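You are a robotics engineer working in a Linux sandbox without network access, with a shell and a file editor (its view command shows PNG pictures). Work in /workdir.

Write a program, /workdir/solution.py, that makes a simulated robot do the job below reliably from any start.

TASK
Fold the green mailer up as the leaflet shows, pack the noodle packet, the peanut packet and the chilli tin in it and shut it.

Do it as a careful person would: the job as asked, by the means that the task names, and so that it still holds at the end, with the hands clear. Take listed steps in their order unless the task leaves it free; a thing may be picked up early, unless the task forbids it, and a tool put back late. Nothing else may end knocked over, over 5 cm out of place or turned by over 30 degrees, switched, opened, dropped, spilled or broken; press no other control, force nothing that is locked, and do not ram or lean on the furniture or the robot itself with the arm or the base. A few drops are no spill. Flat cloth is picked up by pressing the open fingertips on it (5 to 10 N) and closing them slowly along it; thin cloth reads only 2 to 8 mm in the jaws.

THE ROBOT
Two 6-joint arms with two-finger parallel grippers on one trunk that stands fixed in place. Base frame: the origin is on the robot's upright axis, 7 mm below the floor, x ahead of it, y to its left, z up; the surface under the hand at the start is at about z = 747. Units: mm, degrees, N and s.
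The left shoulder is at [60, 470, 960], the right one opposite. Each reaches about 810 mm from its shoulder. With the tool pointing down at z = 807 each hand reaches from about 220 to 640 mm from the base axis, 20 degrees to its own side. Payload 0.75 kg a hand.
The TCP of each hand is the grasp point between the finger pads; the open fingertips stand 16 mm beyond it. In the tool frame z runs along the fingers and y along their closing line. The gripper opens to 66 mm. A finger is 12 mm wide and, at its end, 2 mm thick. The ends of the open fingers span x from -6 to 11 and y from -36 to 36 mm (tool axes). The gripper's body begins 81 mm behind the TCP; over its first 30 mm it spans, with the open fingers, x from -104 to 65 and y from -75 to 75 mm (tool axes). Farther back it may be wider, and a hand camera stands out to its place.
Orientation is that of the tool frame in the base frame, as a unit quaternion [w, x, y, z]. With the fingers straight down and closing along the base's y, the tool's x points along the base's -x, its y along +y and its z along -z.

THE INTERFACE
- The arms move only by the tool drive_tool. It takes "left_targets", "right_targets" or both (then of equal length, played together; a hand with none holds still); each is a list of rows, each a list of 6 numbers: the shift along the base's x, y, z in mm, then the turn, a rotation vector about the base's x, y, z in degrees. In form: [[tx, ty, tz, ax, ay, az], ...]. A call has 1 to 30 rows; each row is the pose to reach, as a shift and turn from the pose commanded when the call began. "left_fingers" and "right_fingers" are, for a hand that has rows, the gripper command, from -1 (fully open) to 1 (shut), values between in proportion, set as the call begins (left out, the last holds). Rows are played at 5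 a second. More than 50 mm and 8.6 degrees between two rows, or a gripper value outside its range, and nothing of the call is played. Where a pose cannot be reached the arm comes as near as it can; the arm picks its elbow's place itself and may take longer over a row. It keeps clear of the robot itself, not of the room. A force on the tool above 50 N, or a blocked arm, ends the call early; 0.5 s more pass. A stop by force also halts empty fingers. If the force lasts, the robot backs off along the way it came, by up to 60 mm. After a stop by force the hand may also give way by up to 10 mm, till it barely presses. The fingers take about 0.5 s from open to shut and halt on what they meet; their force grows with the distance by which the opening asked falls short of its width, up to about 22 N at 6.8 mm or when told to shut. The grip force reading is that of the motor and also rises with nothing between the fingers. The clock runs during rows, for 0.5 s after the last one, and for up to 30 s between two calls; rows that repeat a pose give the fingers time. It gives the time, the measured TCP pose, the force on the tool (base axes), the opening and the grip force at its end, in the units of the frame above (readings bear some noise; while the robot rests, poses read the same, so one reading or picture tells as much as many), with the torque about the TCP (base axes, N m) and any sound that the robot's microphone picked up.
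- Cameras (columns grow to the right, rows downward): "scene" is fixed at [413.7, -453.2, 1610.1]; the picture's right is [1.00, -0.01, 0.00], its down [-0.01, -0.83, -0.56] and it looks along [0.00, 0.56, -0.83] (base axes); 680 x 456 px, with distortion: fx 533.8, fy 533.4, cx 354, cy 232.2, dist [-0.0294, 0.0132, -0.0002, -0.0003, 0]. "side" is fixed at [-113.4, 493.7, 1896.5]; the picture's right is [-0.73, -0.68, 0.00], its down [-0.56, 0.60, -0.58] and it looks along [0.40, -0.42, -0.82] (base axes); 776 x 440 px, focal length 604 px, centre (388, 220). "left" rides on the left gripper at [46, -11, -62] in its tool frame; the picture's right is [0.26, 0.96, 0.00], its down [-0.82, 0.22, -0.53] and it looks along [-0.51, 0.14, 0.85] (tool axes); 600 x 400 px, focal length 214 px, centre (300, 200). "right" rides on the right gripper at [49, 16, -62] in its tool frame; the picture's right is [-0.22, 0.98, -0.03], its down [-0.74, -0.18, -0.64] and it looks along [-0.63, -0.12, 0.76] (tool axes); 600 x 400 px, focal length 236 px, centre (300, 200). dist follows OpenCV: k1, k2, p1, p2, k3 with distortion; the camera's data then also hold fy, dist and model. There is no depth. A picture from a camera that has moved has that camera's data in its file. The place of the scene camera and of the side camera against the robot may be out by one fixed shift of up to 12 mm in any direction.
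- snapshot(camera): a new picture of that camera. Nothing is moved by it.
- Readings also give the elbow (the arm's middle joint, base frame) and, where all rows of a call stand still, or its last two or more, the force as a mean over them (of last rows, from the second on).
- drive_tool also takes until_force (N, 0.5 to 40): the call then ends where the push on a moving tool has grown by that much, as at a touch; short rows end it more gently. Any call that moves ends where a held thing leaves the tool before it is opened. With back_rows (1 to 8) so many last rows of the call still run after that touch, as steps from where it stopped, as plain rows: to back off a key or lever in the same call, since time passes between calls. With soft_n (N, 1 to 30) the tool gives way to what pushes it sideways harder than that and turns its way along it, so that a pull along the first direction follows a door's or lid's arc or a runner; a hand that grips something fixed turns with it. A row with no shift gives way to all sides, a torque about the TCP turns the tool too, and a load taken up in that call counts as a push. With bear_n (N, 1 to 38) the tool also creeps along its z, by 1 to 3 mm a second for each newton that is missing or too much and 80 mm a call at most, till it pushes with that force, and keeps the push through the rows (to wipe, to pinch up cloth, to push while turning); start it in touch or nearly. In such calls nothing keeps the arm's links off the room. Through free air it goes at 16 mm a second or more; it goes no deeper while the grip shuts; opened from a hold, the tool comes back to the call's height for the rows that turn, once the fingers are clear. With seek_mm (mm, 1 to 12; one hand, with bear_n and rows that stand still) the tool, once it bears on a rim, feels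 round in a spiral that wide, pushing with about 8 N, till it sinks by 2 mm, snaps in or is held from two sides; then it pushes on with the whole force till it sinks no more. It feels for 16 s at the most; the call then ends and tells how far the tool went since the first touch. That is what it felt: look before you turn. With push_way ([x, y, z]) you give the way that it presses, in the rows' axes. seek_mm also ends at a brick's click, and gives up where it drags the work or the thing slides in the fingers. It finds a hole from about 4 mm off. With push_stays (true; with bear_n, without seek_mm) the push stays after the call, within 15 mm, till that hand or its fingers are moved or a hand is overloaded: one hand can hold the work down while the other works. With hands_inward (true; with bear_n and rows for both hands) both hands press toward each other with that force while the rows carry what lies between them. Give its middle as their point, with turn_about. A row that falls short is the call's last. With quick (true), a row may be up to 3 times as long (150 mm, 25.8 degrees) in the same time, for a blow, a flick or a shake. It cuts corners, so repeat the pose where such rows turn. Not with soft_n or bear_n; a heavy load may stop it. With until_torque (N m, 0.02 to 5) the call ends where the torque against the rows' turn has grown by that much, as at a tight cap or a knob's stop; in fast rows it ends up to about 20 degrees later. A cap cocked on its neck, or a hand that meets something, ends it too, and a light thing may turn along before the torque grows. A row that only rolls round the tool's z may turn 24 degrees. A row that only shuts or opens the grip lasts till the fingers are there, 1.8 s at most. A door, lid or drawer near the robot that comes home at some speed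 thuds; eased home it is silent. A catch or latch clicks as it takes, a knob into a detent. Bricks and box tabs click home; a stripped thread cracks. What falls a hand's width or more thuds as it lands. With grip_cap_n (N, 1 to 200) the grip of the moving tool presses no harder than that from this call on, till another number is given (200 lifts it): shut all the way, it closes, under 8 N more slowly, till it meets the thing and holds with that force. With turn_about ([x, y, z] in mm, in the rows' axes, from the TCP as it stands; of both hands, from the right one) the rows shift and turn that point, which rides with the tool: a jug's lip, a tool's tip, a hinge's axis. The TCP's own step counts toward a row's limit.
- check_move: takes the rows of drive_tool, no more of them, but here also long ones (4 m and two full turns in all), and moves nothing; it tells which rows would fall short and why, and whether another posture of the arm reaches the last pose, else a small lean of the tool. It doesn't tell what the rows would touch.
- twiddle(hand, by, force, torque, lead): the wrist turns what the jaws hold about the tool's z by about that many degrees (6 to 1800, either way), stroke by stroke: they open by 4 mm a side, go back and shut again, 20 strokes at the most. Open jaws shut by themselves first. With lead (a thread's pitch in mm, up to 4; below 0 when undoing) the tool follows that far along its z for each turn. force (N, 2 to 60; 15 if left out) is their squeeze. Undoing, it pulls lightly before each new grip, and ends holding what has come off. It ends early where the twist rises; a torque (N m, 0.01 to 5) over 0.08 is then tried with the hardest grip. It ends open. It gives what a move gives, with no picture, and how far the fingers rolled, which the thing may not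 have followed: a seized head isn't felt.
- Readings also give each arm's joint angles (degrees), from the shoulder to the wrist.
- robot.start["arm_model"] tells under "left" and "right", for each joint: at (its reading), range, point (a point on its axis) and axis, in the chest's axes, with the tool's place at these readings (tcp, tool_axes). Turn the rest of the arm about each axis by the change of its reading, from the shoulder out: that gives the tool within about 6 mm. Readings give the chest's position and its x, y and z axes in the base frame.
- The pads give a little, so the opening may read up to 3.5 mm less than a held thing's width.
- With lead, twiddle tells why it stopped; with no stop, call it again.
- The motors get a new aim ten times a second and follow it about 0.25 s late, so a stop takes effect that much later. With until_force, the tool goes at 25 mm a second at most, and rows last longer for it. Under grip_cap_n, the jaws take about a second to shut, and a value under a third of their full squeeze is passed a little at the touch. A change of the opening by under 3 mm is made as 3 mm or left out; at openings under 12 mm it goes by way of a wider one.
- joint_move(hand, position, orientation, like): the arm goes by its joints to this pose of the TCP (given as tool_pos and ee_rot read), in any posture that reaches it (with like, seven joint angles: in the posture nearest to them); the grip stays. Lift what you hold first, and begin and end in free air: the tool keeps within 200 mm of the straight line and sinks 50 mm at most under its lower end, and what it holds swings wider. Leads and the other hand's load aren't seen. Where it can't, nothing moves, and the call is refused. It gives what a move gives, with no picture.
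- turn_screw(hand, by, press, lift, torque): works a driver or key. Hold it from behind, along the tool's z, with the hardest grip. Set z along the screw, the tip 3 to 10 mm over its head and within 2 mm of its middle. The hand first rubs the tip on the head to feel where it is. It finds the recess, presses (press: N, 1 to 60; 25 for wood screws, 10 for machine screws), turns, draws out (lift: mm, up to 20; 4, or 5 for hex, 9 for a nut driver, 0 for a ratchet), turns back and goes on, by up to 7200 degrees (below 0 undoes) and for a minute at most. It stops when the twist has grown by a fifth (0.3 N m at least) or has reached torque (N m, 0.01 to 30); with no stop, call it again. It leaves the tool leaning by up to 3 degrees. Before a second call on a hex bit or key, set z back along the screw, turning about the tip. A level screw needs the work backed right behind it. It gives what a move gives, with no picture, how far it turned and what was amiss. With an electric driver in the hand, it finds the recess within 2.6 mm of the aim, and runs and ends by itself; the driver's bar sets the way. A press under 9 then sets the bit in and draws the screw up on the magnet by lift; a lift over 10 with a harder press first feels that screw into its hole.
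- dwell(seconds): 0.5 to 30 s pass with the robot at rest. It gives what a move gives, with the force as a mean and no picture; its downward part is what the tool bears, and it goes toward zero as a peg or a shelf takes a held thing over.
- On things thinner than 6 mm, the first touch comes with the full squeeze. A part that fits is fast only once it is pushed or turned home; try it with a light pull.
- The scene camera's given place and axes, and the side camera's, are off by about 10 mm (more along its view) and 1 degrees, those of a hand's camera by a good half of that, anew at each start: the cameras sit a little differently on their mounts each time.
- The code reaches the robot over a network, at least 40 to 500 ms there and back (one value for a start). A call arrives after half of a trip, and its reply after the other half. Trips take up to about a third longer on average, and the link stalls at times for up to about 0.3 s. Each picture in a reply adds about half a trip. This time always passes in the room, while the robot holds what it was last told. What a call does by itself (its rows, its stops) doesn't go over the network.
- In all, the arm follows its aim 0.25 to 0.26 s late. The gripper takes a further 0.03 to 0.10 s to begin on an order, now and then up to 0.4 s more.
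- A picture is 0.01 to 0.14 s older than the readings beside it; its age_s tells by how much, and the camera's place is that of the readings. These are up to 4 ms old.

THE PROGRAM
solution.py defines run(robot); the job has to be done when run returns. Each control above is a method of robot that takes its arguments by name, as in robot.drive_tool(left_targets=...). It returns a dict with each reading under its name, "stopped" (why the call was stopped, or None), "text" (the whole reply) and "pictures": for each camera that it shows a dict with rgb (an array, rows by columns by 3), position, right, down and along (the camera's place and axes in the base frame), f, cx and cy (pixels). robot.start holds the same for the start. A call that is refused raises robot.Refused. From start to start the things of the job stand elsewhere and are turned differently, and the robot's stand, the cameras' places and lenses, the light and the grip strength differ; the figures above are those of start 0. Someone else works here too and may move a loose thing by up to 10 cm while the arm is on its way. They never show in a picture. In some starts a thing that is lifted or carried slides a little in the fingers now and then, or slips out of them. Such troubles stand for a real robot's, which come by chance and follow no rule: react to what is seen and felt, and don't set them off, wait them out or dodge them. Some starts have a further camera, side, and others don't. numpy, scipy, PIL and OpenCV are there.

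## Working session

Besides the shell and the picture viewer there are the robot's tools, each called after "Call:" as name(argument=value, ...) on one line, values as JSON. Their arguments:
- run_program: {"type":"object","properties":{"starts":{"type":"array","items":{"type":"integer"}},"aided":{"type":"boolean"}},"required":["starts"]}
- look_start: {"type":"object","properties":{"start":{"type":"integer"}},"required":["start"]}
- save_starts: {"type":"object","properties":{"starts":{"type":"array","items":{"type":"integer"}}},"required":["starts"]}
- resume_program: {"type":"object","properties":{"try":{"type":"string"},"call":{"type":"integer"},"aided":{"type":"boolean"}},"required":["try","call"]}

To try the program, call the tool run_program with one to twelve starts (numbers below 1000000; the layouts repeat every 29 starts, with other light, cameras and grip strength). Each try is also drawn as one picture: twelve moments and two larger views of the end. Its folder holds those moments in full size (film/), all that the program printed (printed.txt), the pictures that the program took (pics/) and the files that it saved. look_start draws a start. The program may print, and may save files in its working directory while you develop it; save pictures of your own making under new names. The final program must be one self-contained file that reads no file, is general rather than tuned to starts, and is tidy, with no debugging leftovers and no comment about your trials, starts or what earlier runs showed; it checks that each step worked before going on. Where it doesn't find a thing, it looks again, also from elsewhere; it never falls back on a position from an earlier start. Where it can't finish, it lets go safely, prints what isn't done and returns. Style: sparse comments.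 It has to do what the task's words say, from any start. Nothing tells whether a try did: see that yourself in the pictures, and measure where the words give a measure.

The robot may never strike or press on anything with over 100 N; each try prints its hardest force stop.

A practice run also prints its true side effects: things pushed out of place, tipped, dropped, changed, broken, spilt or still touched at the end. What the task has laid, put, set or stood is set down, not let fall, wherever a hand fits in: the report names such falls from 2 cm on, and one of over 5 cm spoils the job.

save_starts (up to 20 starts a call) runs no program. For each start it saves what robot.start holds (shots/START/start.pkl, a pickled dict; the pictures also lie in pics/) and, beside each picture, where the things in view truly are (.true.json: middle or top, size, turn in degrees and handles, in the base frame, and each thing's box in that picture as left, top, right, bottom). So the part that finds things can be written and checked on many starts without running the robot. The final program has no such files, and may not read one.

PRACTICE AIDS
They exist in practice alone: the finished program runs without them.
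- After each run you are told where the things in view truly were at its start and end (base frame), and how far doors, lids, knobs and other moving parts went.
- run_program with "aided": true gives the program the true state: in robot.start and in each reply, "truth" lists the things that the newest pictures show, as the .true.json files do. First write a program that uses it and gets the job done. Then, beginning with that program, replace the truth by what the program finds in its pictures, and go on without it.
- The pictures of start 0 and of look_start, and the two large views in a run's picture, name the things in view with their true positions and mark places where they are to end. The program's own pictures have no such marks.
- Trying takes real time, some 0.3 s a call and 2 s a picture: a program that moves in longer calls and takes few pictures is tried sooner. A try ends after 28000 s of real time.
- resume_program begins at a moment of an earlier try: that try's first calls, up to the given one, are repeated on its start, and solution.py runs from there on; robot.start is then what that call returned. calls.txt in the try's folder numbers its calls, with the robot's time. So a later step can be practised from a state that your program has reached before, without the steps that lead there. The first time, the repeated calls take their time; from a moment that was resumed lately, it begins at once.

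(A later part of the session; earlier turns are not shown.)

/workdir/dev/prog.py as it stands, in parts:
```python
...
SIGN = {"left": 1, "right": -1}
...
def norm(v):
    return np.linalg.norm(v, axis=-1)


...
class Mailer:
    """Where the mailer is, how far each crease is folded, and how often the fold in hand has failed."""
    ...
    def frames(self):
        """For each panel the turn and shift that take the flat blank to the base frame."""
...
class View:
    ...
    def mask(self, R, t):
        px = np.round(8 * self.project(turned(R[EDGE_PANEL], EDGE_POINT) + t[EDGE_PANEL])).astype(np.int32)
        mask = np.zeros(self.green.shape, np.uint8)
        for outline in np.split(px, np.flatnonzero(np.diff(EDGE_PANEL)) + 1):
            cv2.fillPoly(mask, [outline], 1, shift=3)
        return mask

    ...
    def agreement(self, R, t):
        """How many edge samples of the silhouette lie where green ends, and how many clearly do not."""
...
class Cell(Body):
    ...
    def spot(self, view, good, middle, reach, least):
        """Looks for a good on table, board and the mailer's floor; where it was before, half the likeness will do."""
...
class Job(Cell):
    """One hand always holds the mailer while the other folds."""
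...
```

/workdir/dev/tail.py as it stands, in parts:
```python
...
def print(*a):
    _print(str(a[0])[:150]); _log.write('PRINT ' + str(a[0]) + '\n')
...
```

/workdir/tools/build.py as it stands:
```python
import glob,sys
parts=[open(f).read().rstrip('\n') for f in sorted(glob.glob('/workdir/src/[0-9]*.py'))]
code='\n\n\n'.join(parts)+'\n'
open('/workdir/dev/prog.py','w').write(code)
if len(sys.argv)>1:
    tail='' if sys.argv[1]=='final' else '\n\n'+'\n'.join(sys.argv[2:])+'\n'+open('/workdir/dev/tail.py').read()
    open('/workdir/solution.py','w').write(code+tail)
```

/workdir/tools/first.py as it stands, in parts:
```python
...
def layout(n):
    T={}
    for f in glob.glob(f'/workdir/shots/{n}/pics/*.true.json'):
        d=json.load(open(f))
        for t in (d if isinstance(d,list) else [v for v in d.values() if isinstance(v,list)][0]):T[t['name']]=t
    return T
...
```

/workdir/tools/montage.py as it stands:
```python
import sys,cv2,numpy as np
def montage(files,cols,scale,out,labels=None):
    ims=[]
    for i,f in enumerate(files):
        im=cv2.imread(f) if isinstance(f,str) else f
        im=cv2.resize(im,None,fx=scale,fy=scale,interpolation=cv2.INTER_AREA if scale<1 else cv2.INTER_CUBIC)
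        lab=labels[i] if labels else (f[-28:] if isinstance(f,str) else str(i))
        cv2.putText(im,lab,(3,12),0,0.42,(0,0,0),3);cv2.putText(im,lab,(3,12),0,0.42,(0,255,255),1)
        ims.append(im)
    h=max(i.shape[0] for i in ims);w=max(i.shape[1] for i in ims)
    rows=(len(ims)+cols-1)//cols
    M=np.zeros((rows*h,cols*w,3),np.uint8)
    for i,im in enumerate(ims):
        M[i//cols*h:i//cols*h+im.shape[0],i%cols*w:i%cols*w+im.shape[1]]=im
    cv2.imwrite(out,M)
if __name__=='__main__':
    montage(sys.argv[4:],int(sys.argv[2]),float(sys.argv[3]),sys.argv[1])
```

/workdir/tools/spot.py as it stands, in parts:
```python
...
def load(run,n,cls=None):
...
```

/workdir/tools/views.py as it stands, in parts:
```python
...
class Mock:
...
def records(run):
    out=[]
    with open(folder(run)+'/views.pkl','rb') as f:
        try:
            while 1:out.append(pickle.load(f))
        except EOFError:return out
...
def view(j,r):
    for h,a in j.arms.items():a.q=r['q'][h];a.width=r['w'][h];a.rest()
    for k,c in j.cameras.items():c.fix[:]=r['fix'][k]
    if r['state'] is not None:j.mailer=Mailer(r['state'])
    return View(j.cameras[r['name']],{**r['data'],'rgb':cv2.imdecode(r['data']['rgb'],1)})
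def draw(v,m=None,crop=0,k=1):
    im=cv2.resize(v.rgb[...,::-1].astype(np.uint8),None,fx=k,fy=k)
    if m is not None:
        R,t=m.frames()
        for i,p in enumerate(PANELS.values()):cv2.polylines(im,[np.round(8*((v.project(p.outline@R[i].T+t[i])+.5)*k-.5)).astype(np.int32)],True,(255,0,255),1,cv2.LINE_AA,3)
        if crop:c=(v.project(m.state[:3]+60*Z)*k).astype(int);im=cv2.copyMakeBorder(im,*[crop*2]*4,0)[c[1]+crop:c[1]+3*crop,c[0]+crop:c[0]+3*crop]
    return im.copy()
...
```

```bash
cd /workdir && cat src/2_model.py; cat tools/spot.py tools/views.py; ls tools dev
```

```text
# ---------------------------------------------------------------- the mailer and the room

CARD = 3.2
HALF_U, HALF_V, WALL, LID = 56.5, 93.3, 63.0, 109.2
PLATFORM_X, PLATFORM_Z = 183, 839
LEAFLET_LEAN = 28
TABLE, BOARD, THICK, CLUTTER = 741, 8.5, 17.5, 30
Panel = namedtuple("Panel", "parent pivot way outline")


def dieline():
    """Each panel with a point on its crease, the way it lies from there and its outline on the flat blank."""
    def across(half):
        return half + [(u, -v) for u, v in half[::-1]]

    panels = {
        "base": (None, 0, U, across([(-56.5, 93.3), (56.5, 93.3)])),
        "front": ("base", 56.5, -U, across([(-56.5, 90.5), (-119.4, 90.5), (-119.4, 11), (-111.6, 8), (-108.6, 2)])),
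        "back": ("base", 56.5, U, across([(56.5, 90.5), (119.5, 90.5)])),
        "lid": ("back", 119.5, U, across([(119.5, 83), (229.7, 83)])),
        "tuck": ("lid", 228.7, U, across([(228.7, 77.4), (266, 77.4), (276.5, 74.2), (283, 67.7), (286.3, 58)])),
    }
    ear = [(59.5, 90), (58, 138), (61, 142.1), (101.3, 142.4), (115.9, 117), (117.4, 90)]
    wing = [(122, 82), (124, 93), (132.2, 106.8), (146.6, 121.3), (168.3, 136.1), (203.8, 136.1), (223, 82)]
    for side, s in SIGN.items():
        for name, parent, crease, outline in (
                ("outer", "base", 93.3, [(-58, 93.3), (-58, 157), (58, 157), (58, 93.3)]),
                ("top", side + " outer", 156.3, [(-53.6, 156.3), (-53.6, 163.2), (53.6, 163.2), (53.6, 156.3)]),
                ("inner", side + " top", 163.2, [(-53.6, 163.2), (-50.7, 224.6), (50.7, 224.6), (53.6, 163.2)]),
                ("front ear", "front", 90, [(-u, v) for u, v in ear]),
                ("back ear", "back", 90, ear),
                ("wing", "lid", 82, wing)):
            panels[f"{side} {name}"] = (parent, crease, s * V, [(u, s * v) for u, v in outline])
    return {name: Panel(parent, crease * way, way, np.c_[outline, np.zeros(len(outline))])
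            for name, (parent, crease, way, outline) in panels.items()}


PANELS = dieline()
STATE = ["x", "y", "z", "yaw"] + list(PANELS)[1:]


def lineage(name):
    return [name] + lineage(PANELS[name].parent) if name else STATE[:4]


def edge_samples():
    """Points along the panels' edges: the panel's number, the place, the edge's direction and its outward normal."""
    rows = []
    for i, panel in enumerate(PANELS.values()):
        ends = np.roll(panel.outline, -1, 0)
        up = unit(np.cross(panel.outline, ends).sum(0))
        for a, b in zip(panel.outline, ends):
            n = max(1, int(norm(b - a) / 5))
            rows += [np.r_[i, a + (b - a) * (k + 0.5) / n, unit(b - a), np.cross(unit(b - a), up)] for k in range(n)]
    rows = np.array(rows)
    return rows[:, 0].astype(int), rows[:, 1:4], rows[:, 4:7], rows[:, 7:]


def face_samples():
    rows = []
    for i, panel in enumerate(PANELS.values()):
        outline = panel.outline[:, :2].astype(np.float32)
        grid = product(*(np.arange(a + 5, b, 10.0) for a, b in zip(outline.min(0), outline.max(0))))
        rows += [(i, u, v, 0) for u, v in grid if cv2.pointPolygonTest(outline, (float(u), float(v)), False) > 0]
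    rows = np.array(rows)
    return np.r_[rows[:, 0].astype(int), EDGE_PANEL[::2]], np.r_[rows[:, 1:], EDGE_POINT[::2]]


EDGE_PANEL, EDGE_POINT, EDGE_ALONG, EDGE_OUT = edge_samples()
FACE_PANEL, FACE_POINT = face_samples()
MOVED_BY = np.array([[key in lineage(name) for key in STATE] for name in PANELS])


def twist(axis, point):
    """The motion of one degree about a line."""
    return np.radians(np.concatenate([axis, np.cross(point, axis)], -1))


def slide(way):
    return np.concatenate([0 * way, way], -1)


class Mailer:
    """Where the mailer is, how far each crease is folded, and how often the fold in hand has failed."""

    def __init__(self, state):
        self.state = np.r_[state, np.zeros(len(STATE) - len(state))]
        self.misses = 0

    def __getitem__(self, key):
        return self.state[STATE.index(key)]

    def __setitem__(self, key, value):
        self.state[STATE.index(key)] = value

    def fold(self, side, angles):
        for name, angle in angles.items():
            self[f"{side} {name}"] = angle

    def rise(self):
        """The back wall's angle, with the part of it that pictures tend to give to the lid."""
        return self["back"] + 0.6 * max(0, self["lid"])

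    def local(self):
        return Mailer(np.r_[0, 0, 0, 0, self.state[4:]])

    def to_base(self, pose):
        R = rot(Z, self["yaw"])
        return Pose(pose.p @ R.T + self.state[:3], R @ pose.R, np.r_[R @ pose.push[:3], R @ pose.push[3:]])

    def from_base(self, pose):
        R = rot(Z, -self["yaw"])
        return Pose(R @ (pose.p - self.state[:3]), R @ pose.R, np.r_[R @ pose.push[:3], R @ pose.push[3:]])

    def holds(self, points):
        return (np.abs((points - self.state[:3]) @ rot(Z, self["yaw"])) < [HALF_U, HALF_V, WALL]).all(-1)

    def frames(self):
        """For each panel the turn and shift that take the flat blank to the base frame."""
        frames = {"base": (rot(Z, self["yaw"]), self.state[:3])}
        for name, angle in zip(STATE[4:], self.state[4:]):
            parent, pivot, way, _ = PANELS[name]
            R, t = frames[parent]
            folded = R @ rot((way[1], -way[0], 0), angle)
            frames[name] = (folded, t + (R - folded) @ pivot)
        return [np.array(part) for part in zip(*frames.values())]

    def twists(self):
        """How each entry of the state moves the panels that hang on it."""
        R, t = self.frames()
        pivots, ways = (np.array([panel[k] for panel in PANELS.values()]) for k in (1, 2))
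        creases = twist(turned(R, np.cross(ways, Z)), turned(R, pivots) + t)
        return np.vstack([slide(np.eye(3)), twist(Z, self.state[:3]), creases[1:]])

    def cloud(self):
        R, t = self.frames()
        return turned(R[FACE_PANEL], FACE_POINT) + t[FACE_PANEL]


class Block(namedtuple("Block", "middle R half")):
    def distance(self, points):
        out = np.abs((points - self.middle) @ self.R) - self.half
        return norm(np.maximum(out, 0)) + np.minimum(out.max(-1), 0)


PLATFORM = Block(np.array([PLATFORM_X - 300, 0, PLATFORM_Z - 30]), np.eye(3), np.array([300, 700, 30]))
MAST = Block(np.array([-100, 0, 1300]), np.eye(3), np.array([190, 150, 500]))
SPACE = Block(np.array([330, 0, 900]), np.eye(3), np.array([530, 680, 550]))
"""load(RUN, n) -> Dev-like Job at that spot (offline)"""
import sys,glob,pickle;sys.path[:0]=['/workdir/dev']
import prog
from prog import *
np.set_printoptions(precision=1,suppress=True,linewidth=200)
class Mock:
    class Refused(Exception):pass
    def __init__(s,st):s.start=st
def _unpack(t):
    k, v = t
    return Block(*v) if k == 'Block' else Pose(*v) if k == 'Pose' else Mailer(v) if k == 'Mailer' else {a: _unpack(b) for a, b in v.items()} if k == 'dict' else v
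def load(run,n,cls=None):
    d=glob.glob(f'/workdir/runs/{run}'+('' if '_' in run else '_*'))[0]
    st,marks=pickle.load(open(d+'/marks.pkl','rb'));sp=None
    with open(d+'/spots.pkl','rb') as f:
        while f.peek(1):
            x=pickle.load(f)
            if x[0]<=n:sp=x
    s=(cls or Job)(Mock(st));d=sp[1]
    s.__dict__.update({k: _unpack(v) for k, v in d[0].items()})
    for h, a in s.arms.items(): a.__dict__.update({k: _unpack(v) for k, v in d[1][h].items()})
    for k, c in s.cameras.items():
        c.fix[:] = d[2][k]['fix'][1]; c.__dict__.update({a: _unpack(b) for a, b in d[2][k].items() if a != 'fix'})
    for v in s.first.values(): v.place()
    return s
def mark(run,k,cls=None):
    d=glob.glob(f'/workdir/runs/{run}'+('' if '_' in run else '_*'))[0]
    st,marks=pickle.load(open(d+'/marks.pkl','rb'))
    s=(cls or Job)(Mock(st));d=marks[k][1]
    s.__dict__.update({k: _unpack(v) for k, v in d[0].items()})
    for h, a in s.arms.items(): a.__dict__.update({k: _unpack(v) for k, v in d[1][h].items()})
    for k, c in s.cameras.items():
        c.fix[:] = d[2][k]['fix'][1]; c.__dict__.update({a: _unpack(b) for a, b in d[2][k].items() if a != 'fix'})
    for v in s.first.values(): v.place()
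    return s
"""access to the pictures and states that a dev run kept"""
import os;os.environ['OMP_NUM_THREADS']=os.environ['OPENBLAS_NUM_THREADS']='1'
import sys,pickle,glob;sys.path[:0]=['/workdir/tools','/workdir/dev']
from prog import *
from montage import montage
np.set_printoptions(precision=1,suppress=True,linewidth=200)
class Mock:
    class Refused(Exception):pass
    def __init__(s,st):s.start=st
def folder(run):return glob.glob(f'/workdir/runs/{run}'+('' if '_' in run else '_*'))[0]
def records(run):
    out=[]
    with open(folder(run)+'/views.pkl','rb') as f:
        try:
            while 1:out.append(pickle.load(f))
        except EOFError:return out
def unpack(t):
    k,v=t
    return Block(*v) if k=='Block' else Pose(*v) if k=='Pose' else Mailer(v) if k=='Mailer' else {a:unpack(b) for a,b in v.items()} if k=='dict' else v
def job(run,mark=None,cls=Job):
    st,marks=pickle.load(open(folder(run)+'/marks.pkl','rb'));j=cls(Mock(st));d=marks[max(marks) if mark is None else mark][1]
    j.__dict__.update({k:unpack(v) for k,v in d[0].items()})
    for h,a in j.arms.items():a.__dict__.update({k:unpack(v) for k,v in d[1][h].items()})
    for k,c in j.cameras.items():c.fix[:]=d[2][k]['fix'][1];c.cast=d[2][k]['cast'][1];j.first[k].place()
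    return j
def view(j,r):
    for h,a in j.arms.items():a.q=r['q'][h];a.width=r['w'][h];a.rest()
    for k,c in j.cameras.items():c.fix[:]=r['fix'][k]
    if r['state'] is not None:j.mailer=Mailer(r['state'])
    return View(j.cameras[r['name']],{**r['data'],'rgb':cv2.imdecode(r['data']['rgb'],1)})
def draw(v,m=None,crop=0,k=1):
    im=cv2.resize(v.rgb[...,::-1].astype(np.uint8),None,fx=k,fy=k)
    if m is not None:
        R,t=m.frames()
        for i,p in enumerate(PANELS.values()):cv2.polylines(im,[np.round(8*((v.project(p.outline@R[i].T+t[i])+.5)*k-.5)).astype(np.int32)],True,(255,0,255),1,cv2.LINE_AA,3)
        if crop:c=(v.project(m.state[:3]+60*Z)*k).astype(int);im=cv2.copyMakeBorder(im,*[crop*2]*4,0)[c[1]+crop:c[1]+3*crop,c[0]+crop:c[0]+3*crop]
    return im.copy()
if __name__=='__main__':
    j=job(sys.argv[1]);N=[int(a) for a in sys.argv[2:]];rs=[r for r in records(sys.argv[1]) if r['n'] in N]
    montage([draw(view(j,r),j.mailer,170*(r['name'] not in SIGN)) if r['name'] not in SIGN else cv2.resize(draw(view(j,r),j.mailer),(340,227),interpolation=cv2.INTER_AREA) for r in rs],min(4,len(rs)),1,'/workdir/view/a.png',[f"{r['n']} {r['name']}" for r in rs])
dev:
__pycache__
exp.py
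fold.py
geo.py
kin.py
lab.py
lib0.py
motion.py
prog.py
shut_ok.py
steps.py
t.py
tail.py
vis.py

tools:
backest.py
board.py
build.py
bundle0.py
calib1.py
calib2.py
call.py
dry.py
ed.py
first.py
fronts.py
fseq.py
grip.py
layouts.py
leaf0.py
log.py
lookbench.py
looks.py
low.py
map.py
mock.py
montage.py
picks.py
prise.py
prisef.py
raw.py
rect.py
rollend.py
rollseq.py
sag.py
seat.py
series.py
spot.py
st.py
stiff.py
stiff2.py
sweep.py
tab.py
tops.py
views.py
wallbench.py
walls.py
why.py
zoom.py
```

```bash
cd /workdir && cat dev/tail.py | head -150; ls runs/164_start108; tail -30 runs/164_start108/log.txt | cut -c1-220
```

```text
import glob as _glob, pickle as _pickle, time as _time, traceback as _tb, sys as _sys
np.set_printoptions(precision=0, suppress=True, linewidth=200)
_NAMES = {'front wall': 'front', 'back wall': 'back', 'lid': 'lid', 'tuck flap': 'tuck'}
for _a in SIGN:
    for _k, _v in {'outer wall': 'outer', 'wall top': 'top', 'inner wall': 'inner', 'front ear': 'front ear', 'back ear': 'back ear', 'lid wing': 'wing'}.items():
        _NAMES[_a + ' ' + _k] = _a + ' ' + _v
_short = lambda k: k.replace('left ', 'L').replace('right ', 'R').replace('front ear', 'fe').replace('back ear', 'be')
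_i = lambda v: ','.join('%.0f' % x for x in np.ravel(v)).replace('-0,', '0,')
_log = open('log.txt', 'w', buffering=1)
_print = print
def print(*a):
    _print(str(a[0])[:150]); _log.write('PRINT ' + str(a[0]) + '\n')
def _pack(o):
    if isinstance(o, Block): return ('Block', tuple(o))
    if isinstance(o, Pose): return ('Pose', tuple(o))
    if isinstance(o, Mailer): return ('Mailer', o.state.copy())
    if isinstance(o, dict): return ('dict', {k: _pack(v) for k, v in o.items()})
    return ('', _pickle.loads(_pickle.dumps(o)))
def _unpack(t):
    k, v = t
    return Block(*v) if k == 'Block' else Pose(*v) if k == 'Pose' else Mailer(v) if k == 'Mailer' else {a: _unpack(b) for a, b in v.items()} if k == 'dict' else v
class Dev(Job):
    n0 = 0; t = 0; M = None; bias = np.zeros(4)
    def __init__(s, robot):
        s.A = {}; s.shown = {}; s.things = {}; s.saved = []
        super().__init__(robot); s.truth(robot.start)
    def n(s): return s.robot._n - 1 + s.n0
    def truth(s, r):
        s.t = r.get('time_s', s.t)
        for t in r.get('truth') or []:
            if t['name'] == 'green mailer': s.M = np.r_[t['centre'], (t['yaw'] + 270) % 360 - 180, t['tilt']]
            elif t['name'][13:] in _NAMES and 'now' in t: s.A[_NAMES[t['name'][13:]]] = t['now']
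            elif 'mailer' not in t['name']: s.things[t['name'][:6]] = np.r_[t['centre'], t.get('yaw', 0), t.get('tilt', 0)]
    def news(s):
        o = ''
        for k, v in [('M', s.M), *s.A.items(), *[t for t in s.things.items() if len(t[0]) < 7 and (s.M is None or norm(t[1][:2] - s.M[:2]) > 60 or len(s.arms['left'].carried))]]:
            if v is not None and np.abs(v - s.shown.get(k, 0)).max() >= 2: s.shown[k] = v; o += f' {_short(k)}={_i(v)}'
        return o
    def say(s, text):
        _log.write(f'#{s.n()} {s.t:.0f}s {text}{s.news()}\n')
        if s.mailer and text[0] not in '!?':
            with open('spots.pkl', 'ab') as f: _pickle.dump((s.n(), s.dump()), f)
    def peek(s):
        for c in s.cameras: s.view(c)
        s.say('PEEK ' + ' '.join(f'{_short(k)}:{s.A[k]:.0f}' for k in ('front', 'back', 'left top', 'right top') if k in s.A))
    def take(s, r):
        s.truth(r); super().take(r)
        if r.get('heard') or r.get('stopped'): s.say(f"! {r.get('heard') or ''} {r.get('stopped') or ''}")
        odd = [l for l in r['text'].split('\n') if not re.match(r'(left_|right_|head pan|time_s|chest|truth|heard|stops so far|\w+ joints allow|$)', l)]
        if odd and not r.get('stopped') and odd != s.__dict__.get('odd'): s.odd = odd; s.say('? ' + ' / '.join(odd)[:400])
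        return r
    def snapshot(s, name):
        r = s.robot.snapshot(camera=name); s.truth(r); v = r['pictures'][name]
        if globals().get('KEEP', 1):
            d = dict(r['pictures'][name]); d['rgb'] = cv2.imencode('.png', np.asarray(d['rgb'], np.uint8))[1]
            with open('views.pkl', 'ab') as f:
                _pickle.dump(dict(n=s.n(), name=name, data=d, q={h: a.q for h, a in s.arms.items()}, w={h: a.width for h, a in s.arms.items()}, fix={k: c.fix.copy() for k, c in s.cameras.items()}, cast=s.cameras[name].cast,
                                  state=s.mailer and s.mailer.state.copy(), M=s.M, A=dict(s.A), things=dict(s.things)), f)
        return v
    def hand(s, h):
        a = s.arms[h]; p = s.mailer.from_base(a.pose()).p; R = rot(Z, -s.mailer['yaw'])
        return f"{h[0]}({_i(p)}) e({_i(p - s.mailer.from_base(a.aim()).p)}) L({_i(R @ a.load())}) w{a.width:.0f}" + (f" F{a.felt:.0f}" if a.felt > 30 else "")
    def res(s, k=""):
        s.view("scene"); s.say(f"RES {k} " + " ".join("%.1f" % s.A.get(n, 0) for n in ("front", "back", "left outer", "left top", "left inner")))
    def play(s, *a, **k):
        if _sys.exc_info()[0] is s.robot.Refused: s.n0 -= 1; s.say('! refused')
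        return super().play(*a, **k)
    def act(s, side, move):
        try: return super().act(side, move)
        finally: s.say('  ' + s.hand(side))
    def travel(s, side, goal, *a, **k):
        n = s.n(); super().travel(side, goal, *a, **k); s.say(f'  go{s.n() - n} ' + s.hand(side))
    def look(s, *c, **k):
        b = s.mailer.state[:4].copy(); r = super().look(*c, **k); m = s.mailer.state[:4]
        s.say(f"look ({_i(m)}) d({_i(m - b)})" + (f" err({_i(m - s.M[:4] - s.bias)})" if s.M is not None else '') + ''.join(f" {_short(k)}:{s.mailer[k]:.0f}/{s.A.get(k, np.nan):.0f}" for k in c + tuple(k for k in ('front', 'back') if k not in c and abs(s.mailer[k] - s.A.get(k, np.nan)) > 2.5))); return r
    def crease(s, fold, *a, **k): s.say(f'CREASE {fold.name}'); return super().crease(fold, *a, **k)
    def best_place(s, *a, **k):
        r = super().best_place(*a, **k); r is None or s.say(f'PLACE ({_i(r)})'); return r
    def spot(s, view, good, *a):
        global find_good
        f = find_good; got = []; find_good = lambda *k: got.append(f(*k)) or got[0]
        try: super().spot(view, good, *a)
        finally: find_good = f
        b, score = got[0]; t = s.things.get(good.name[:6])
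        s.say(f"spot {good.name[:6]} ({_i(b.middle)}) {score:.2f}" + ('' if t is None else f" err({_i(b.middle - t[:3] - s.bias[:3])},{(atan2(b.R[1, 0], b.R[0, 0]) - t[3] + 90) % 180 - 90:.0f})"))
    def calibrate(s):
        super().calibrate()
        if s.M is not None: s.bias = s.mailer.state[:4] - s.M[:4]
        s.say('CAL bias ' + ' '.join('%.1f' % x for x in s.bias) + ''.join(f"\n   {k} " + ' '.join('%.1f' % x for x in c.fix[0 if c.arm else 6:]) for k, c in s.cameras.items()))
    def dump(s):
        own = {k: _pack(v) for k, v in s.__dict__.items() if k not in ('robot', 'arms', 'cameras', 'saved', 'n0', 'first')}
        return own, {h: {k: _pack(v) for k, v in a.__dict__.items() if k not in ('chain', 'offset')} for h, a in s.arms.items()}, {k: {a: _pack(b) for a, b in c.__dict__.items() if a != 'arm'} for k, c in s.cameras.items()}
    def load(s, d):
        s.__dict__.update({k: _unpack(v) for k, v in d[0].items()})
        for h, a in s.arms.items(): a.__dict__.update({k: _unpack(v) for k, v in d[1][h].items()})
        for k, c in s.cameras.items():
            c.fix[:] = d[2][k]['fix'][1]; c.__dict__.update({a: _unpack(b) for a, b in d[2][k].items() if a != 'fix'})
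        for v in s.first.values(): v.place()
def run(robot):
    t0 = _time.time(); marks = {}; first = 0; resume = globals().get('RESUME')
    if resume:
        best = 1e9
        for d in _glob.glob(f'/workdir/runs/{resume[0]}{"" if "_" in resume[0] else "_*"}'):
            with open(d + '/spots.pkl', 'rb') as f:
                while f.peek(1):
                    k = _pickle.load(f)
                    e = sum(norm(k[1][1][h]['q'][1] - np.array(robot.start[h + '_joint angles'])[JOINTS]) + abs(k[1][1][h]['width'][1] - robot.start[h + '_width']) / 5 for h in SIGN) + abs(k[1][0]['t'][1] - robot.start['time_s']) / 10
                    if e <= best: best, folder, spot = e, d, k
        start, marks = _pickle.load(open(folder + '/marks.pkl', 'rb'))
        now, robot.start, first = robot.start, start, resume[1]
        marks[first] = spot; _log.write(f'#{spot[0]} 0s RESUMED {folder[14:]} off {best:.1f}\n')
    if not resume and globals().get('NOSIDE') and round(robot.start['left_tool_pos'][0] * 10) % 2:
        robot.start['pictures'].pop('side', None); print('no side camera')
    job = Dev(robot)
    if resume:
        job.load(marks[first][1]); job.n0 = marks[first][0] - job.n()
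        if not isinstance(job.table, tuple): job.table = (np.array([-900, 900]), np.full(2, job.table[:, 0].min() - 5))
        if 'push' not in job.__dict__ and job.holder: job.push = job.arms[job.holder].push
        marks = {k: v for k, v in marks.items() if k <= first}
    try:
        for i, (name, step) in list(enumerate(job.steps()))[first:globals().get('LAST', 99) + 1]:
            marks[i] = job.n(), job.dump(); _pickle.dump((robot.start, marks), open('marks.pkl', 'wb'))
            job.say(f'STEP {i} {name}'); globals().get('TRY', lambda j: step())(job)
            if 'TRY' in globals(): break
        marks[i + 1] = job.n(), job.dump(); _pickle.dump((robot.start, marks), open('marks.pkl', 'wb'))
    except Stuck as e: print(f'STUCK step {i}: {e}')
    except Exception: _log.write(_tb.format_exc()); _print(_tb.format_exc()[-500:])
    if 'LAST' not in globals() and 'TRY' not in globals():
        try: job.clear_hands()
        except Exception: _log.write(_tb.format_exc())
    print(f"marks {' '.join(f'{k}:{v[0]}' for k, v in marks.items())} sim {job.t:.0f} real {_time.time() - t0:.0f}")
calls.txt
film
film.png
log.txt
marks.pkl
pics
printed.txt
solution.py
spots.pkl
views.pkl
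PRINT no side camera
#0 0s STEP 0 finding the things M=397,-257,732,9,0 noodle=386,111,748,131,0 peanut=475,126,746,-68,0 chilli=561,100,747,75,0 small =478,117,734,-92,0
#1 3s   go1 l(50,697,223) e(1,0,1) L(1,0,-2) w66 napkin=647,285,746,0,0
#2 5s   go1 r(89,-27,88) e(0,-3,1) L(1,1,-4) w66
#4 7s   go1 r(90,-58,97) e(0,0,1) L(1,0,-1) w66
#6 9s   go1 r(7,-104,110) e(0,0,0) L(0,0,1) w66
#8 12s   go1 r(6,-14,80) e(-2,-1,-1) L(1,1,-1) w66
#11 18s   go2 r(13,-7,85) e(0,-1,-0) L(-1,0,-3) w66
#15 23s   go3 r(80,-3,80) e(1,1,1) L(0,0,-1) w66
#18 28s   go2 r(19,-57,88) e(0,1,0) L(1,0,0) w66
#21 32s   go2 r(16,-36,83) e(0,1,-1) L(-6,-2,5) w66
#23 36s   go1 r(-82,-172,223) e(1,0,0) L(-2,0,1) w66
#24 38s   go1 l(-41,157,182) e(-5,0,1) L(0,1,-0) w66
#26 39s   go1 l(6,106,122) e(4,1,3) L(0,-2,-1) w66
#28 41s   go1 l(-24,216,213) e(1,-1,1) L(-6,17,0) w66
#30 43s   go1 l(9,107,103) e(0,0,2) L(0,-1,-2) w66
#32 47s   go1 l(62,122,135) e(1,0,2) L(-3,7,2) w66
#34 49s   go1 l(7,105,100) e(-2,-1,-1) L(-1,4,2) w66
#36 51s   go1 l(76,139,123) e(2,0,3) L(-3,6,-0) w66
#38 53s   go1 l(7,131,148) e(-2,-1,-2) L(2,-4,-1) w66
#41 58s   go2 l(50,698,223) e(0,0,1) L(2,-1,-2) w66
PRINT STUCK step 0: the mailer does not look as it should
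PRINT marks 0:0 sim 58 real 65
```

```bash
cd /workdir && cat > /tmp/a.py <<'E'
import sys;sys.path[:0]=['/workdir/tools']
from views import *
import spot
j=spot.load('164_start108',41)
rs=records('164_start108')
print([(r['n'],r['name']) for r in rs])
print(j.mailer.state[:4], rs[-1]['M'])
for k,c in j.cameras.items():print(k,c.fix)
vs=[view(j,r) for r in rs[-3:]]
for v in vs: print(v.agreement(*j.mailer.frames()))
ims=[cv2.resize(draw(v,j.mailer),(600,400)) for v in vs]+[cv2.resize(draw(v,j.mailer),(600,400)) for v in j.first.values()]
montage(ims,3,1,'/workdir/view/a.png',['']*6)
E
python3 tools/build.py; python3 /tmp/a.py
```

```text
[(3, 'right'), (5, 'right'), (7, 'right'), (9, 'right'), (12, 'right'), (16, 'right'), (19, 'right'), (22, 'right'), (25, 'left'), (27, 'left'), (29, 'left'), (31, 'left'), (33, 'left'), (35, 'left'), (37, 'left'), (39, 'left'), (42, 'scene'), (43, 'left'), (44, 'right')]
[ 395.5 -257.2  737.8    8.6] [ 397. -257.  732.    9.    0.]
scene [  0.    0.    0.    0.    0.    0.   -2.2  -4.8 -13.6  -0.3   0.5  -0.8]
right [0. 0. 0. 0. 0. 0. 0. 0. 0. 0. 0. 0.]
left [ 0.3  0.3  0.3 -2.   0.1  0.8  0.1 -0.7 -0.  -0.1  0.  -0. ]
(np.int64(3), np.int64(2))
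(0, 0)
(np.int64(0), np.int64(112))
```

View /workdir/view/a.png

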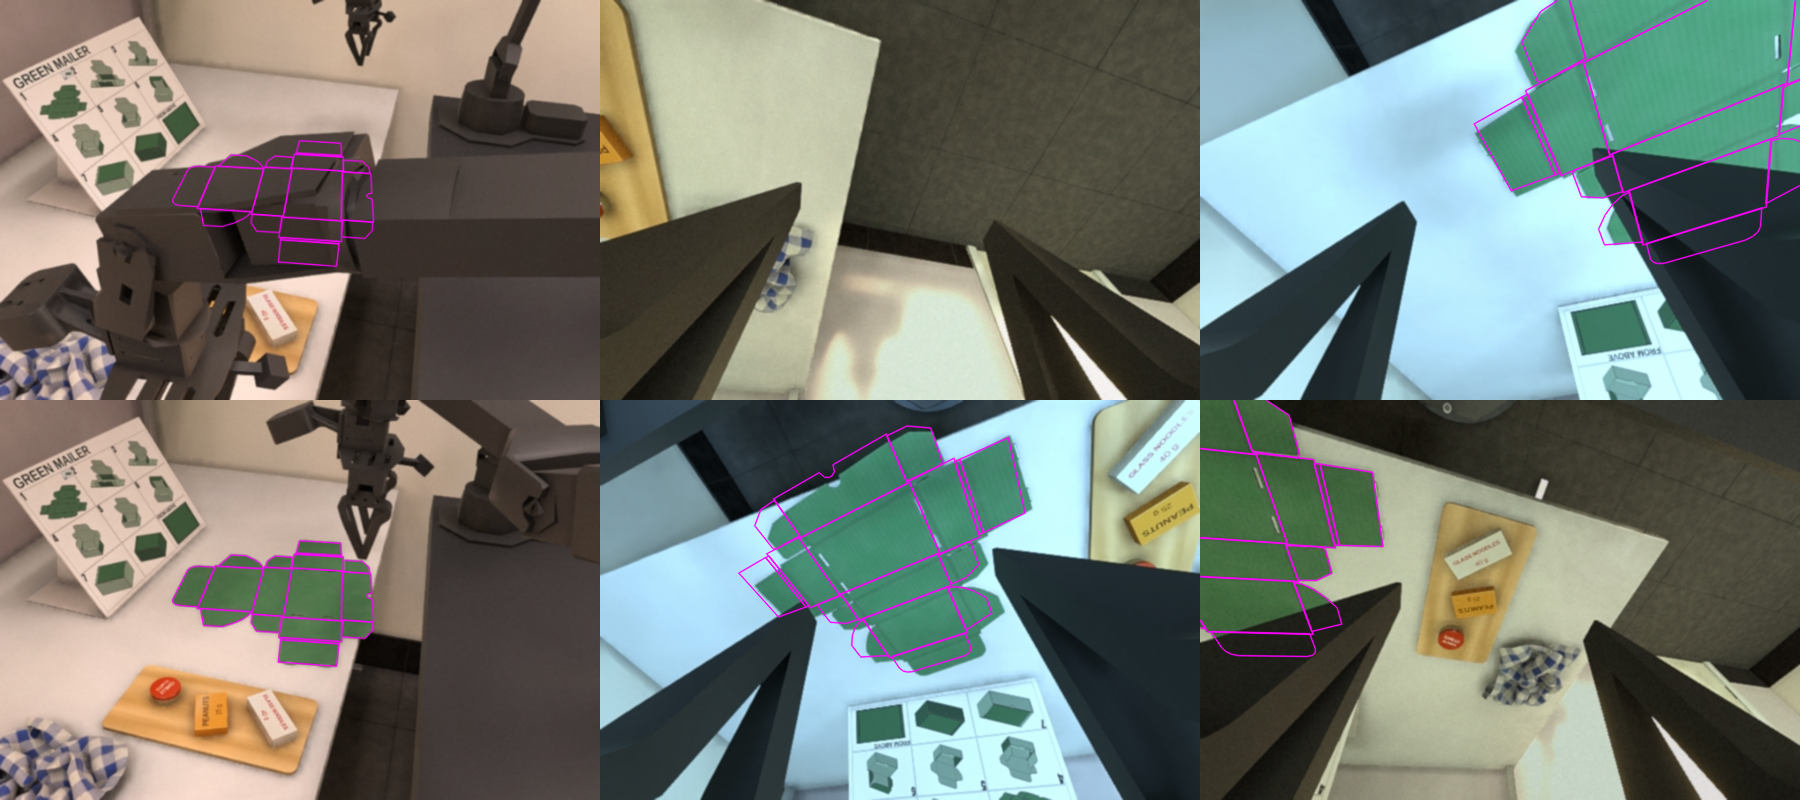

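```bash
cd /workdir && cat > /tmp/a.py <<'E'
import sys;sys.path[:0]=['/workdir/tools']
from views import *
import spot
j=spot.load('164_start108',41)
rs=records('164_start108')
vs=[j.first['right']]+[view(j,r) for r in rs if r['name']=='right']
ims=[]
for v in vs:
    logs=np.log(v.rgb+6);ch=logs[...,[1]]-logs[...,[0,2]]
    m=cv2.erode(v.mask(*j.mailer.frames()),np.ones((25,25)))>0
    g=m&(v.light>.42); w=(v.light>.85)
    print('cast',np.round(100*(ch-v.chroma)[0,0]),'green',np.median(v.rgb[g],0),np.round(100*np.median(ch[g],0)),'white',np.median(v.rgb[w],0),np.round(100*np.median(ch[w],0)),'map',np.median(v.green[g]).round(2),np.median(v.green[w]).round(2))
    ims.append(cv2.resize(cv2.cvtColor(((v.green+1)*127).astype(np.uint8),cv2.COLOR_GRAY2BGR),(300,200)))
montage(ims,5,1,'/workdir/view/a.png',['']*len(ims))
E
python3 /tmp/a.py
```

```text
cast [ 5. 21.] green [ 66.8 137.2 110.6] [67. 20.] white [178.8 222.8 249.1] [23. -6.] map -1.0 -1.0
cast [ 5. 21.] green [ 72.1 147.3 118.4] [67. 20.] white [ 79.3 158.7 129.1] [65. 19.] map -1.0 -1.0
cast [ 5. 21.] green [ 73.  148.7 120.2] [67. 21.] white [178.8 225.6 247.2] [24. -0.] map -1.0 -1.0
cast [ 5. 21.] green [ 71.8 146.9 118.7] [67. 20.] white [191.6 247.1 254.8] [24. -2.] map -1.0 -1.0
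cast [ 5. 21.] green [ 75.4 152.1 122.3] [66. 21.] white [207.7 254.4 254.7] [18. -0.] map -1.0 -1.0
cast [ 5. 21.] green [ 81.4 163.8 131.2] [66. 21.] white [236.  254.8 254.8] [ 7. -0.] map -1.0 -1.0
cast [ 5. 21.] green [ 74.1 150.6 121.1] [67. 21.] white [ 84.7 167.3 137.5] [63. 18.] map -1.0 -1.0
cast [ 5. 21.] green [ 79.4 160.2 129.1] [67. 21.] white [225.7 254.7 254.8] [12. -0.] map -1.0 -1.0
cast [ 5. 21.] green [ 79.5 161.2 130.3] [66. 20.] white [ 82.4 166.5 135. ] [66. 20.] map -1.0 -1.0
cast [ 5. 21.] green [ 80.1 162.9 131.9] [67. 20.] white [180.  227.9 252.1] [23. -6.] map -1.0 -1.0
```

View /workdir/view/a.png

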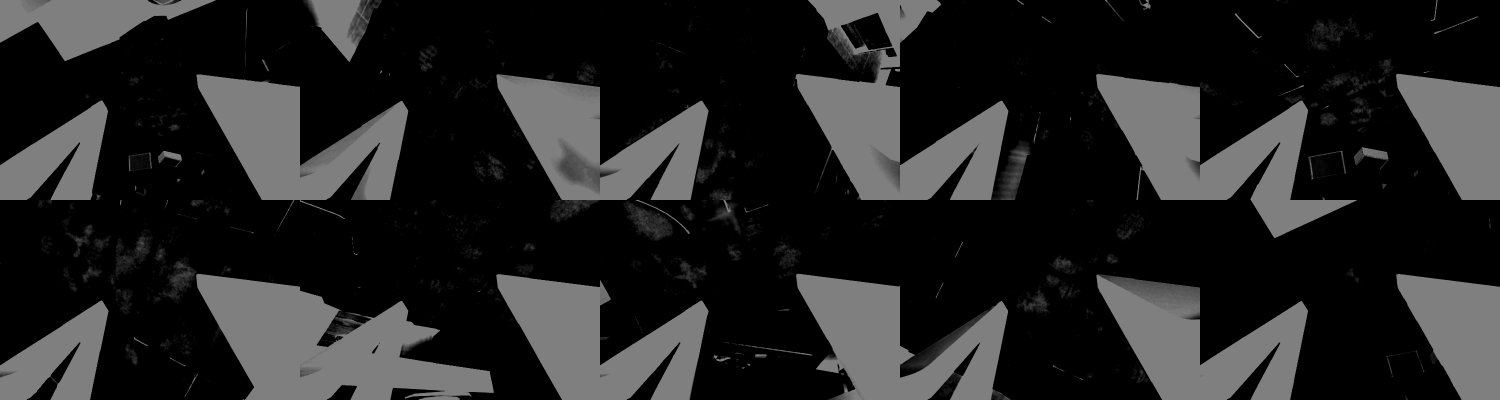

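Call:
save_starts(starts=[500,501,502,503,504,505,506,507,508,509,510,511,512,513,514,515,516,517,518,519])

```text
shots/500: start.pkl, pics/000_scene.true.json, pics/000_right.true.json, pics/000_left.true.json, pics/000_side.true.json
shots/501: start.pkl, pics/000_scene.true.json, pics/000_right.true.json, pics/000_left.true.json, pics/000_side.true.json
shots/502: start.pkl, pics/000_scene.true.json, pics/000_right.true.json, pics/000_left.true.json, pics/000_side.true.json
shots/503: start.pkl, pics/000_scene.true.json, pics/000_right.true.json, pics/000_left.true.json, pics/000_side.true.json
shots/504: start.pkl, pics/000_scene.true.json, pics/000_right.true.json, pics/000_left.true.json, pics/000_side.true.json
shots/505: start.pkl, pics/000_scene.true.json, pics/000_right.true.json, pics/000_left.true.json, pics/000_side.true.json
shots/506: start.pkl, pics/000_scene.true.json, pics/000_right.true.json, pics/000_left.true.json, pics/000_side.true.json
shots/507: start.pkl, pics/000_scene.true.json, pics/000_right.true.json, pics/000_left.true.json, pics/000_side.true.json
shots/508: start.pkl, pics/000_scene.true.json, pics/000_right.true.json, pics/000_left.true.json, pics/000_side.true.json
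shots/509: start.pkl, pics/000_scene.true.json, pics/000_right.true.json, pics/000_left.true.json, pics/000_side.true.json
shots/510: start.pkl, pics/000_scene.true.json, pics/000_right.true.json, pics/000_left.true.json, pics/000_side.true.json
shots/511: start.pkl, pics/000_scene.true.json, pics/000_right.true.json, pics/000_left.true.json, pics/000_side.true.json
shots/512: start.pkl, pics/000_scene.true.json, pics/000_right.true.json, pics/000_left.true.json, pics/000_side.true.json
shots/513: start.pkl, pics/000_scene.true.json, pics/000_right.true.json, pics/000_left.true.json, pics/000_side.true.json
shots/514: start.pkl, pics/000_scene.true.json, pics/000_right.true.json, pics/000_left.true.json, pics/000_side.true.json
shots/515: start.pkl, pics/000_scene.true.json, pics/000_right.true.json, pics/000_left.true.json, pics/000_side.true.json
shots/516: start.pkl, pics/000_scene.true.json, pics/000_right.true.json, pics/000_left.true.json, pics/000_side.true.json
shots/517: start.pkl, pics/000_scene.true.json, pics/000_right.true.json, pics/000_left.true.json, pics/000_side.true.json
shots/518: start.pkl, pics/000_scene.true.json, pics/000_right.true.json, pics/000_left.true.json, pics/000_side.true.json
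shots/519: start.pkl, pics/000_scene.true.json, pics/000_right.true.json, pics/000_left.true.json, pics/000_side.true.json
```

Call:
save_starts(starts=[520,521,522,523,524,525,526,527,528,529,530,531,532,533,534,535,536,537,538,108])

```text
shots/520: start.pkl, pics/000_scene.true.json, pics/000_right.true.json, pics/000_left.true.json, pics/000_side.true.json
shots/521: start.pkl, pics/000_scene.true.json, pics/000_right.true.json, pics/000_left.true.json, pics/000_side.true.json
shots/522: start.pkl, pics/000_scene.true.json, pics/000_right.true.json, pics/000_left.true.json, pics/000_side.true.json
shots/523: start.pkl, pics/000_scene.true.json, pics/000_right.true.json, pics/000_left.true.json, pics/000_side.true.json
shots/524: start.pkl, pics/000_scene.true.json, pics/000_right.true.json, pics/000_left.true.json, pics/000_side.true.json
shots/525: start.pkl, pics/000_scene.true.json, pics/000_right.true.json, pics/000_left.true.json, pics/000_side.true.json
shots/526: start.pkl, pics/000_scene.true.json, pics/000_right.true.json, pics/000_left.true.json, pics/000_side.true.json
shots/527: start.pkl, pics/000_scene.true.json, pics/000_right.true.json, pics/000_left.true.json, pics/000_side.true.json
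shots/528: start.pkl, pics/000_scene.true.json, pics/000_right.true.json, pics/000_left.true.json, pics/000_side.true.json
shots/529: start.pkl, pics/000_scene.true.json, pics/000_right.true.json, pics/000_left.true.json, pics/000_side.true.json
shots/530: start.pkl, pics/000_scene.true.json, pics/000_right.true.json, pics/000_left.true.json, pics/000_side.true.json
shots/531: start.pkl, pics/000_scene.true.json, pics/000_right.true.json, pics/000_left.true.json, pics/000_side.true.json
shots/532: start.pkl, pics/000_scene.true.json, pics/000_right.true.json, pics/000_left.true.json, pics/000_side.true.json
shots/533: start.pkl, pics/000_scene.true.json, pics/000_right.true.json, pics/000_left.true.json, pics/000_side.true.json
shots/534: start.pkl, pics/000_scene.true.json, pics/000_right.true.json, pics/000_left.true.json, pics/000_side.true.json
shots/535: start.pkl, pics/000_scene.true.json, pics/000_right.true.json, pics/000_left.true.json, pics/000_side.true.json
shots/536: start.pkl, pics/000_scene.true.json, pics/000_right.true.json, pics/000_left.true.json, pics/000_side.true.json
shots/537: start.pkl, pics/000_scene.true.json, pics/000_right.true.json, pics/000_left.true.json, pics/000_side.true.json
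shots/538: start.pkl, pics/000_scene.true.json, pics/000_right.true.json, pics/000_left.true.json, pics/000_side.true.json
shots/108: start.pkl, pics/000_scene.true.json, pics/000_right.true.json, pics/000_left.true.json, pics/000_side.true.json
```

```bash
cd /workdir && ls shots | tr '\n' ' '; df -h . | tail -1; cat tools/first.py; ls runs | wc -l; ls runs/*/views.pkl | wc -l
```

```text
0 1 10 108 11 12 13 14 15 16 17 18 19 2 20 21 22 23 24 25 26 27 28 29 3 30 31 32 33 34 35 36 37 38 39 4 5 500 501 502 503 504 505 506 507 508 509 510 511 512 513 514 515 516 517 518 519 520 521 522 523 524 525 526 527 528 529 530 531 532 533 534 535 536 537 538 6 7 8 9 goods.pkl /dev/vda        252G   17G   65G  21% /
import sys;sys.path[:0]=['/workdir/tools']
from dry import *
import json,glob
def layout(n):
    T={}
    for f in glob.glob(f'/workdir/shots/{n}/pics/*.true.json'):
        d=json.load(open(f))
        for t in (d if isinstance(d,list) else [v for v in d.values() if isinstance(v,list)][0]):T[t['name']]=t
    return T
def f(n):
    j=Job(Mock(pickle.load(open(f'/workdir/shots/{n}/start.pkl','rb'))));j.first_sight(list(j.first.values()));T=layout(n);M=T['green mailer']
    e=j.mailer.state[:4]-np.r_[M['centre'],(M['yaw']+270)%360-180]
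    b=norm(j.blocks['board'].middle[:2]-T['small goods board']['centre'][:2]) if 'small goods board' in T and 'board' in j.blocks else -1
    return f"{n}:{norm(e[:3]):.0f}/{e[3]:.0f}/b{b:.0f}"+('' if len(j.blocks)==3 else str(list(j.blocks)))+('S' if 'side' in j.fixed else '')+('L' if j.first['scene'].p[1]>0 else 'R')
if __name__=='__main__':
    from multiprocessing import Pool
    print(' '.join(Pool(2).map(f,range(40))))
243
144
```

```bash
cd /workdir && cat > tools/casts.py <<'E'
import sys;sys.path[:0]=['/workdir/tools']
from views import *
from first import layout
STARTS=sorted(int(k) for k in os.listdir('/workdir/shots') if k.isdigit())
def one(n):
    st=pickle.load(open(f'/workdir/shots/{n}/start.pkl','rb'));j=Job(Mock(st));M=layout(n)['green mailer']
    m=Mailer(np.r_[M['centre'],(M['yaw']+270)%360-180]);out=[]
    for k,v in j.first.items():
        logs=np.log(v.rgb+6);ch=logs[...,[1]]-logs[...,[0,2]];mk=v.mask(*m.frames())
        r=25 if k in SIGN else 11
        g=(cv2.erode(mk,np.ones((r,r)))>0)&(v.light>.3)
        ring=(cv2.dilate(mk,np.ones((4*r,4*r)))>0)&(cv2.dilate(mk,np.ones((2*r,2*r)))==0)&(v.light>.7)
        if g.sum()<200 or ring.sum()<200: continue
        out.append((n,k,np.median(ch[g],0),np.median(ch[ring],0),v.camera.cast,np.mean(v.green[g]>.5),np.mean(v.green[ring]<-.5),np.median(v.rgb[ring],0),np.median(v.rgb[g],0)))
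    return out
if __name__=='__main__':
    from multiprocessing import Pool
    R=sum(Pool(2).map(one,STARTS),[])
    im=np.full((600,900,3),255,np.uint8);P=lambda c:(int(300+c[0]*600),int(450-c[1]*600))
    for a in np.arange(-.5,1,.1): cv2.line(im,P((a,-1)),P((a,1)),(220,)*3 if abs(a)>.01 else (0,0,0));cv2.line(im,P((-1,a)),P((1,a)),(220,)*3 if abs(a)>.01 else (0,0,0))
    for r in R:
        cv2.circle(im,P(r[2]),3,(0,160,0),-1);cv2.circle(im,P(r[3]),3,(100,100,100),-1);cv2.circle(im,P(r[2]-r[3]),2,(255,0,0),-1);cv2.line(im,P(r[3]),P(r[4]),(0,0,255))
        if norm(r[3]-r[4])>.08 or r[5]<.6 or r[6]<.7: print(r[0],r[1],*[np.round(100*x) for x in r[2:7]],r[7].round(),r[8].round())
    print(len(R));cv2.imwrite('/workdir/view/a.png',im)
E
python3 tools/casts.py
```

```text
1 left [33. 33.] [-8. 19.] [-6. 10.] 99.0 99.0 [225. 185. 156.] [ 84. 120.  84.]
2 left [-8.  6.] [-9.  7.] [-8.  6.] 17.0 100.0 [213. 189. 176.] [189. 173. 164.]
7 side [32. 35.] [-0.  0.] [-6. 12.] 99.0 100.0 [255. 254. 254.] [114. 161. 111.]
14 side [27. 33.] [-10.  10.] [-7. 13.] 59.0 100.0 [175. 159. 143.] [69. 93. 65.]
17 left [45. 29.] [-20.  26.] [-5.  5.] 99.0 100.0 [190. 156. 109.] [ 85. 136. 100.]
20 left [35. 19.] [-11.  16.] [0. 0.] 96.0 100.0 [165. 149. 122.] [ 69. 101.  82.]
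25 scene [30. 28.] [-1. 13.] [-2. 13.] 56.0 100.0 [216. 210. 185.] [ 85. 118.  86.]
31 left [29. 29.] [-21.  41.] [-12.   6.] 96.0 100.0 [146. 120.  83.] [66. 91. 66.]
39 side [42. 32.] [3. 9.] [3. 9.] 59.0 100.0 [191. 198. 181.] [ 81. 127.  88.]
108 right [67. 20.] [23. -6.] [ 5. 21.] 0.0 100.0 [179. 228. 254.] [ 67. 137. 111.]
510 left [37. 20.] [-7. 11.] [-4.  3.] 99.0 100.0 [228. 217. 177.] [ 88. 130. 105.]
511 scene [41. 34.] [ 2. 10.] [ 1. 12.] 71.0 69.0 [171. 174. 156.] [ 80. 127.  87.]
512 left [34. 32.] [-31.  39.] [-13.   1.] 99.0 100.0 [220. 167. 111.] [ 91. 131.  93.]
512 side [27. 30.] [-3. 10.] [-2. 13.] 52.0 100.0 [187. 177. 159.] [ 82. 112.  79.]
515 side [28. 39.] [-4. 20.] [-3. 15.] 53.0 100.0 [187. 176. 143.] [100. 130.  90.]
533 scene [30. 17.] [-9. -1.] [-10.   1.] 57.0 100.0 [190. 173. 176.] [ 83. 114.  95.]
317
```

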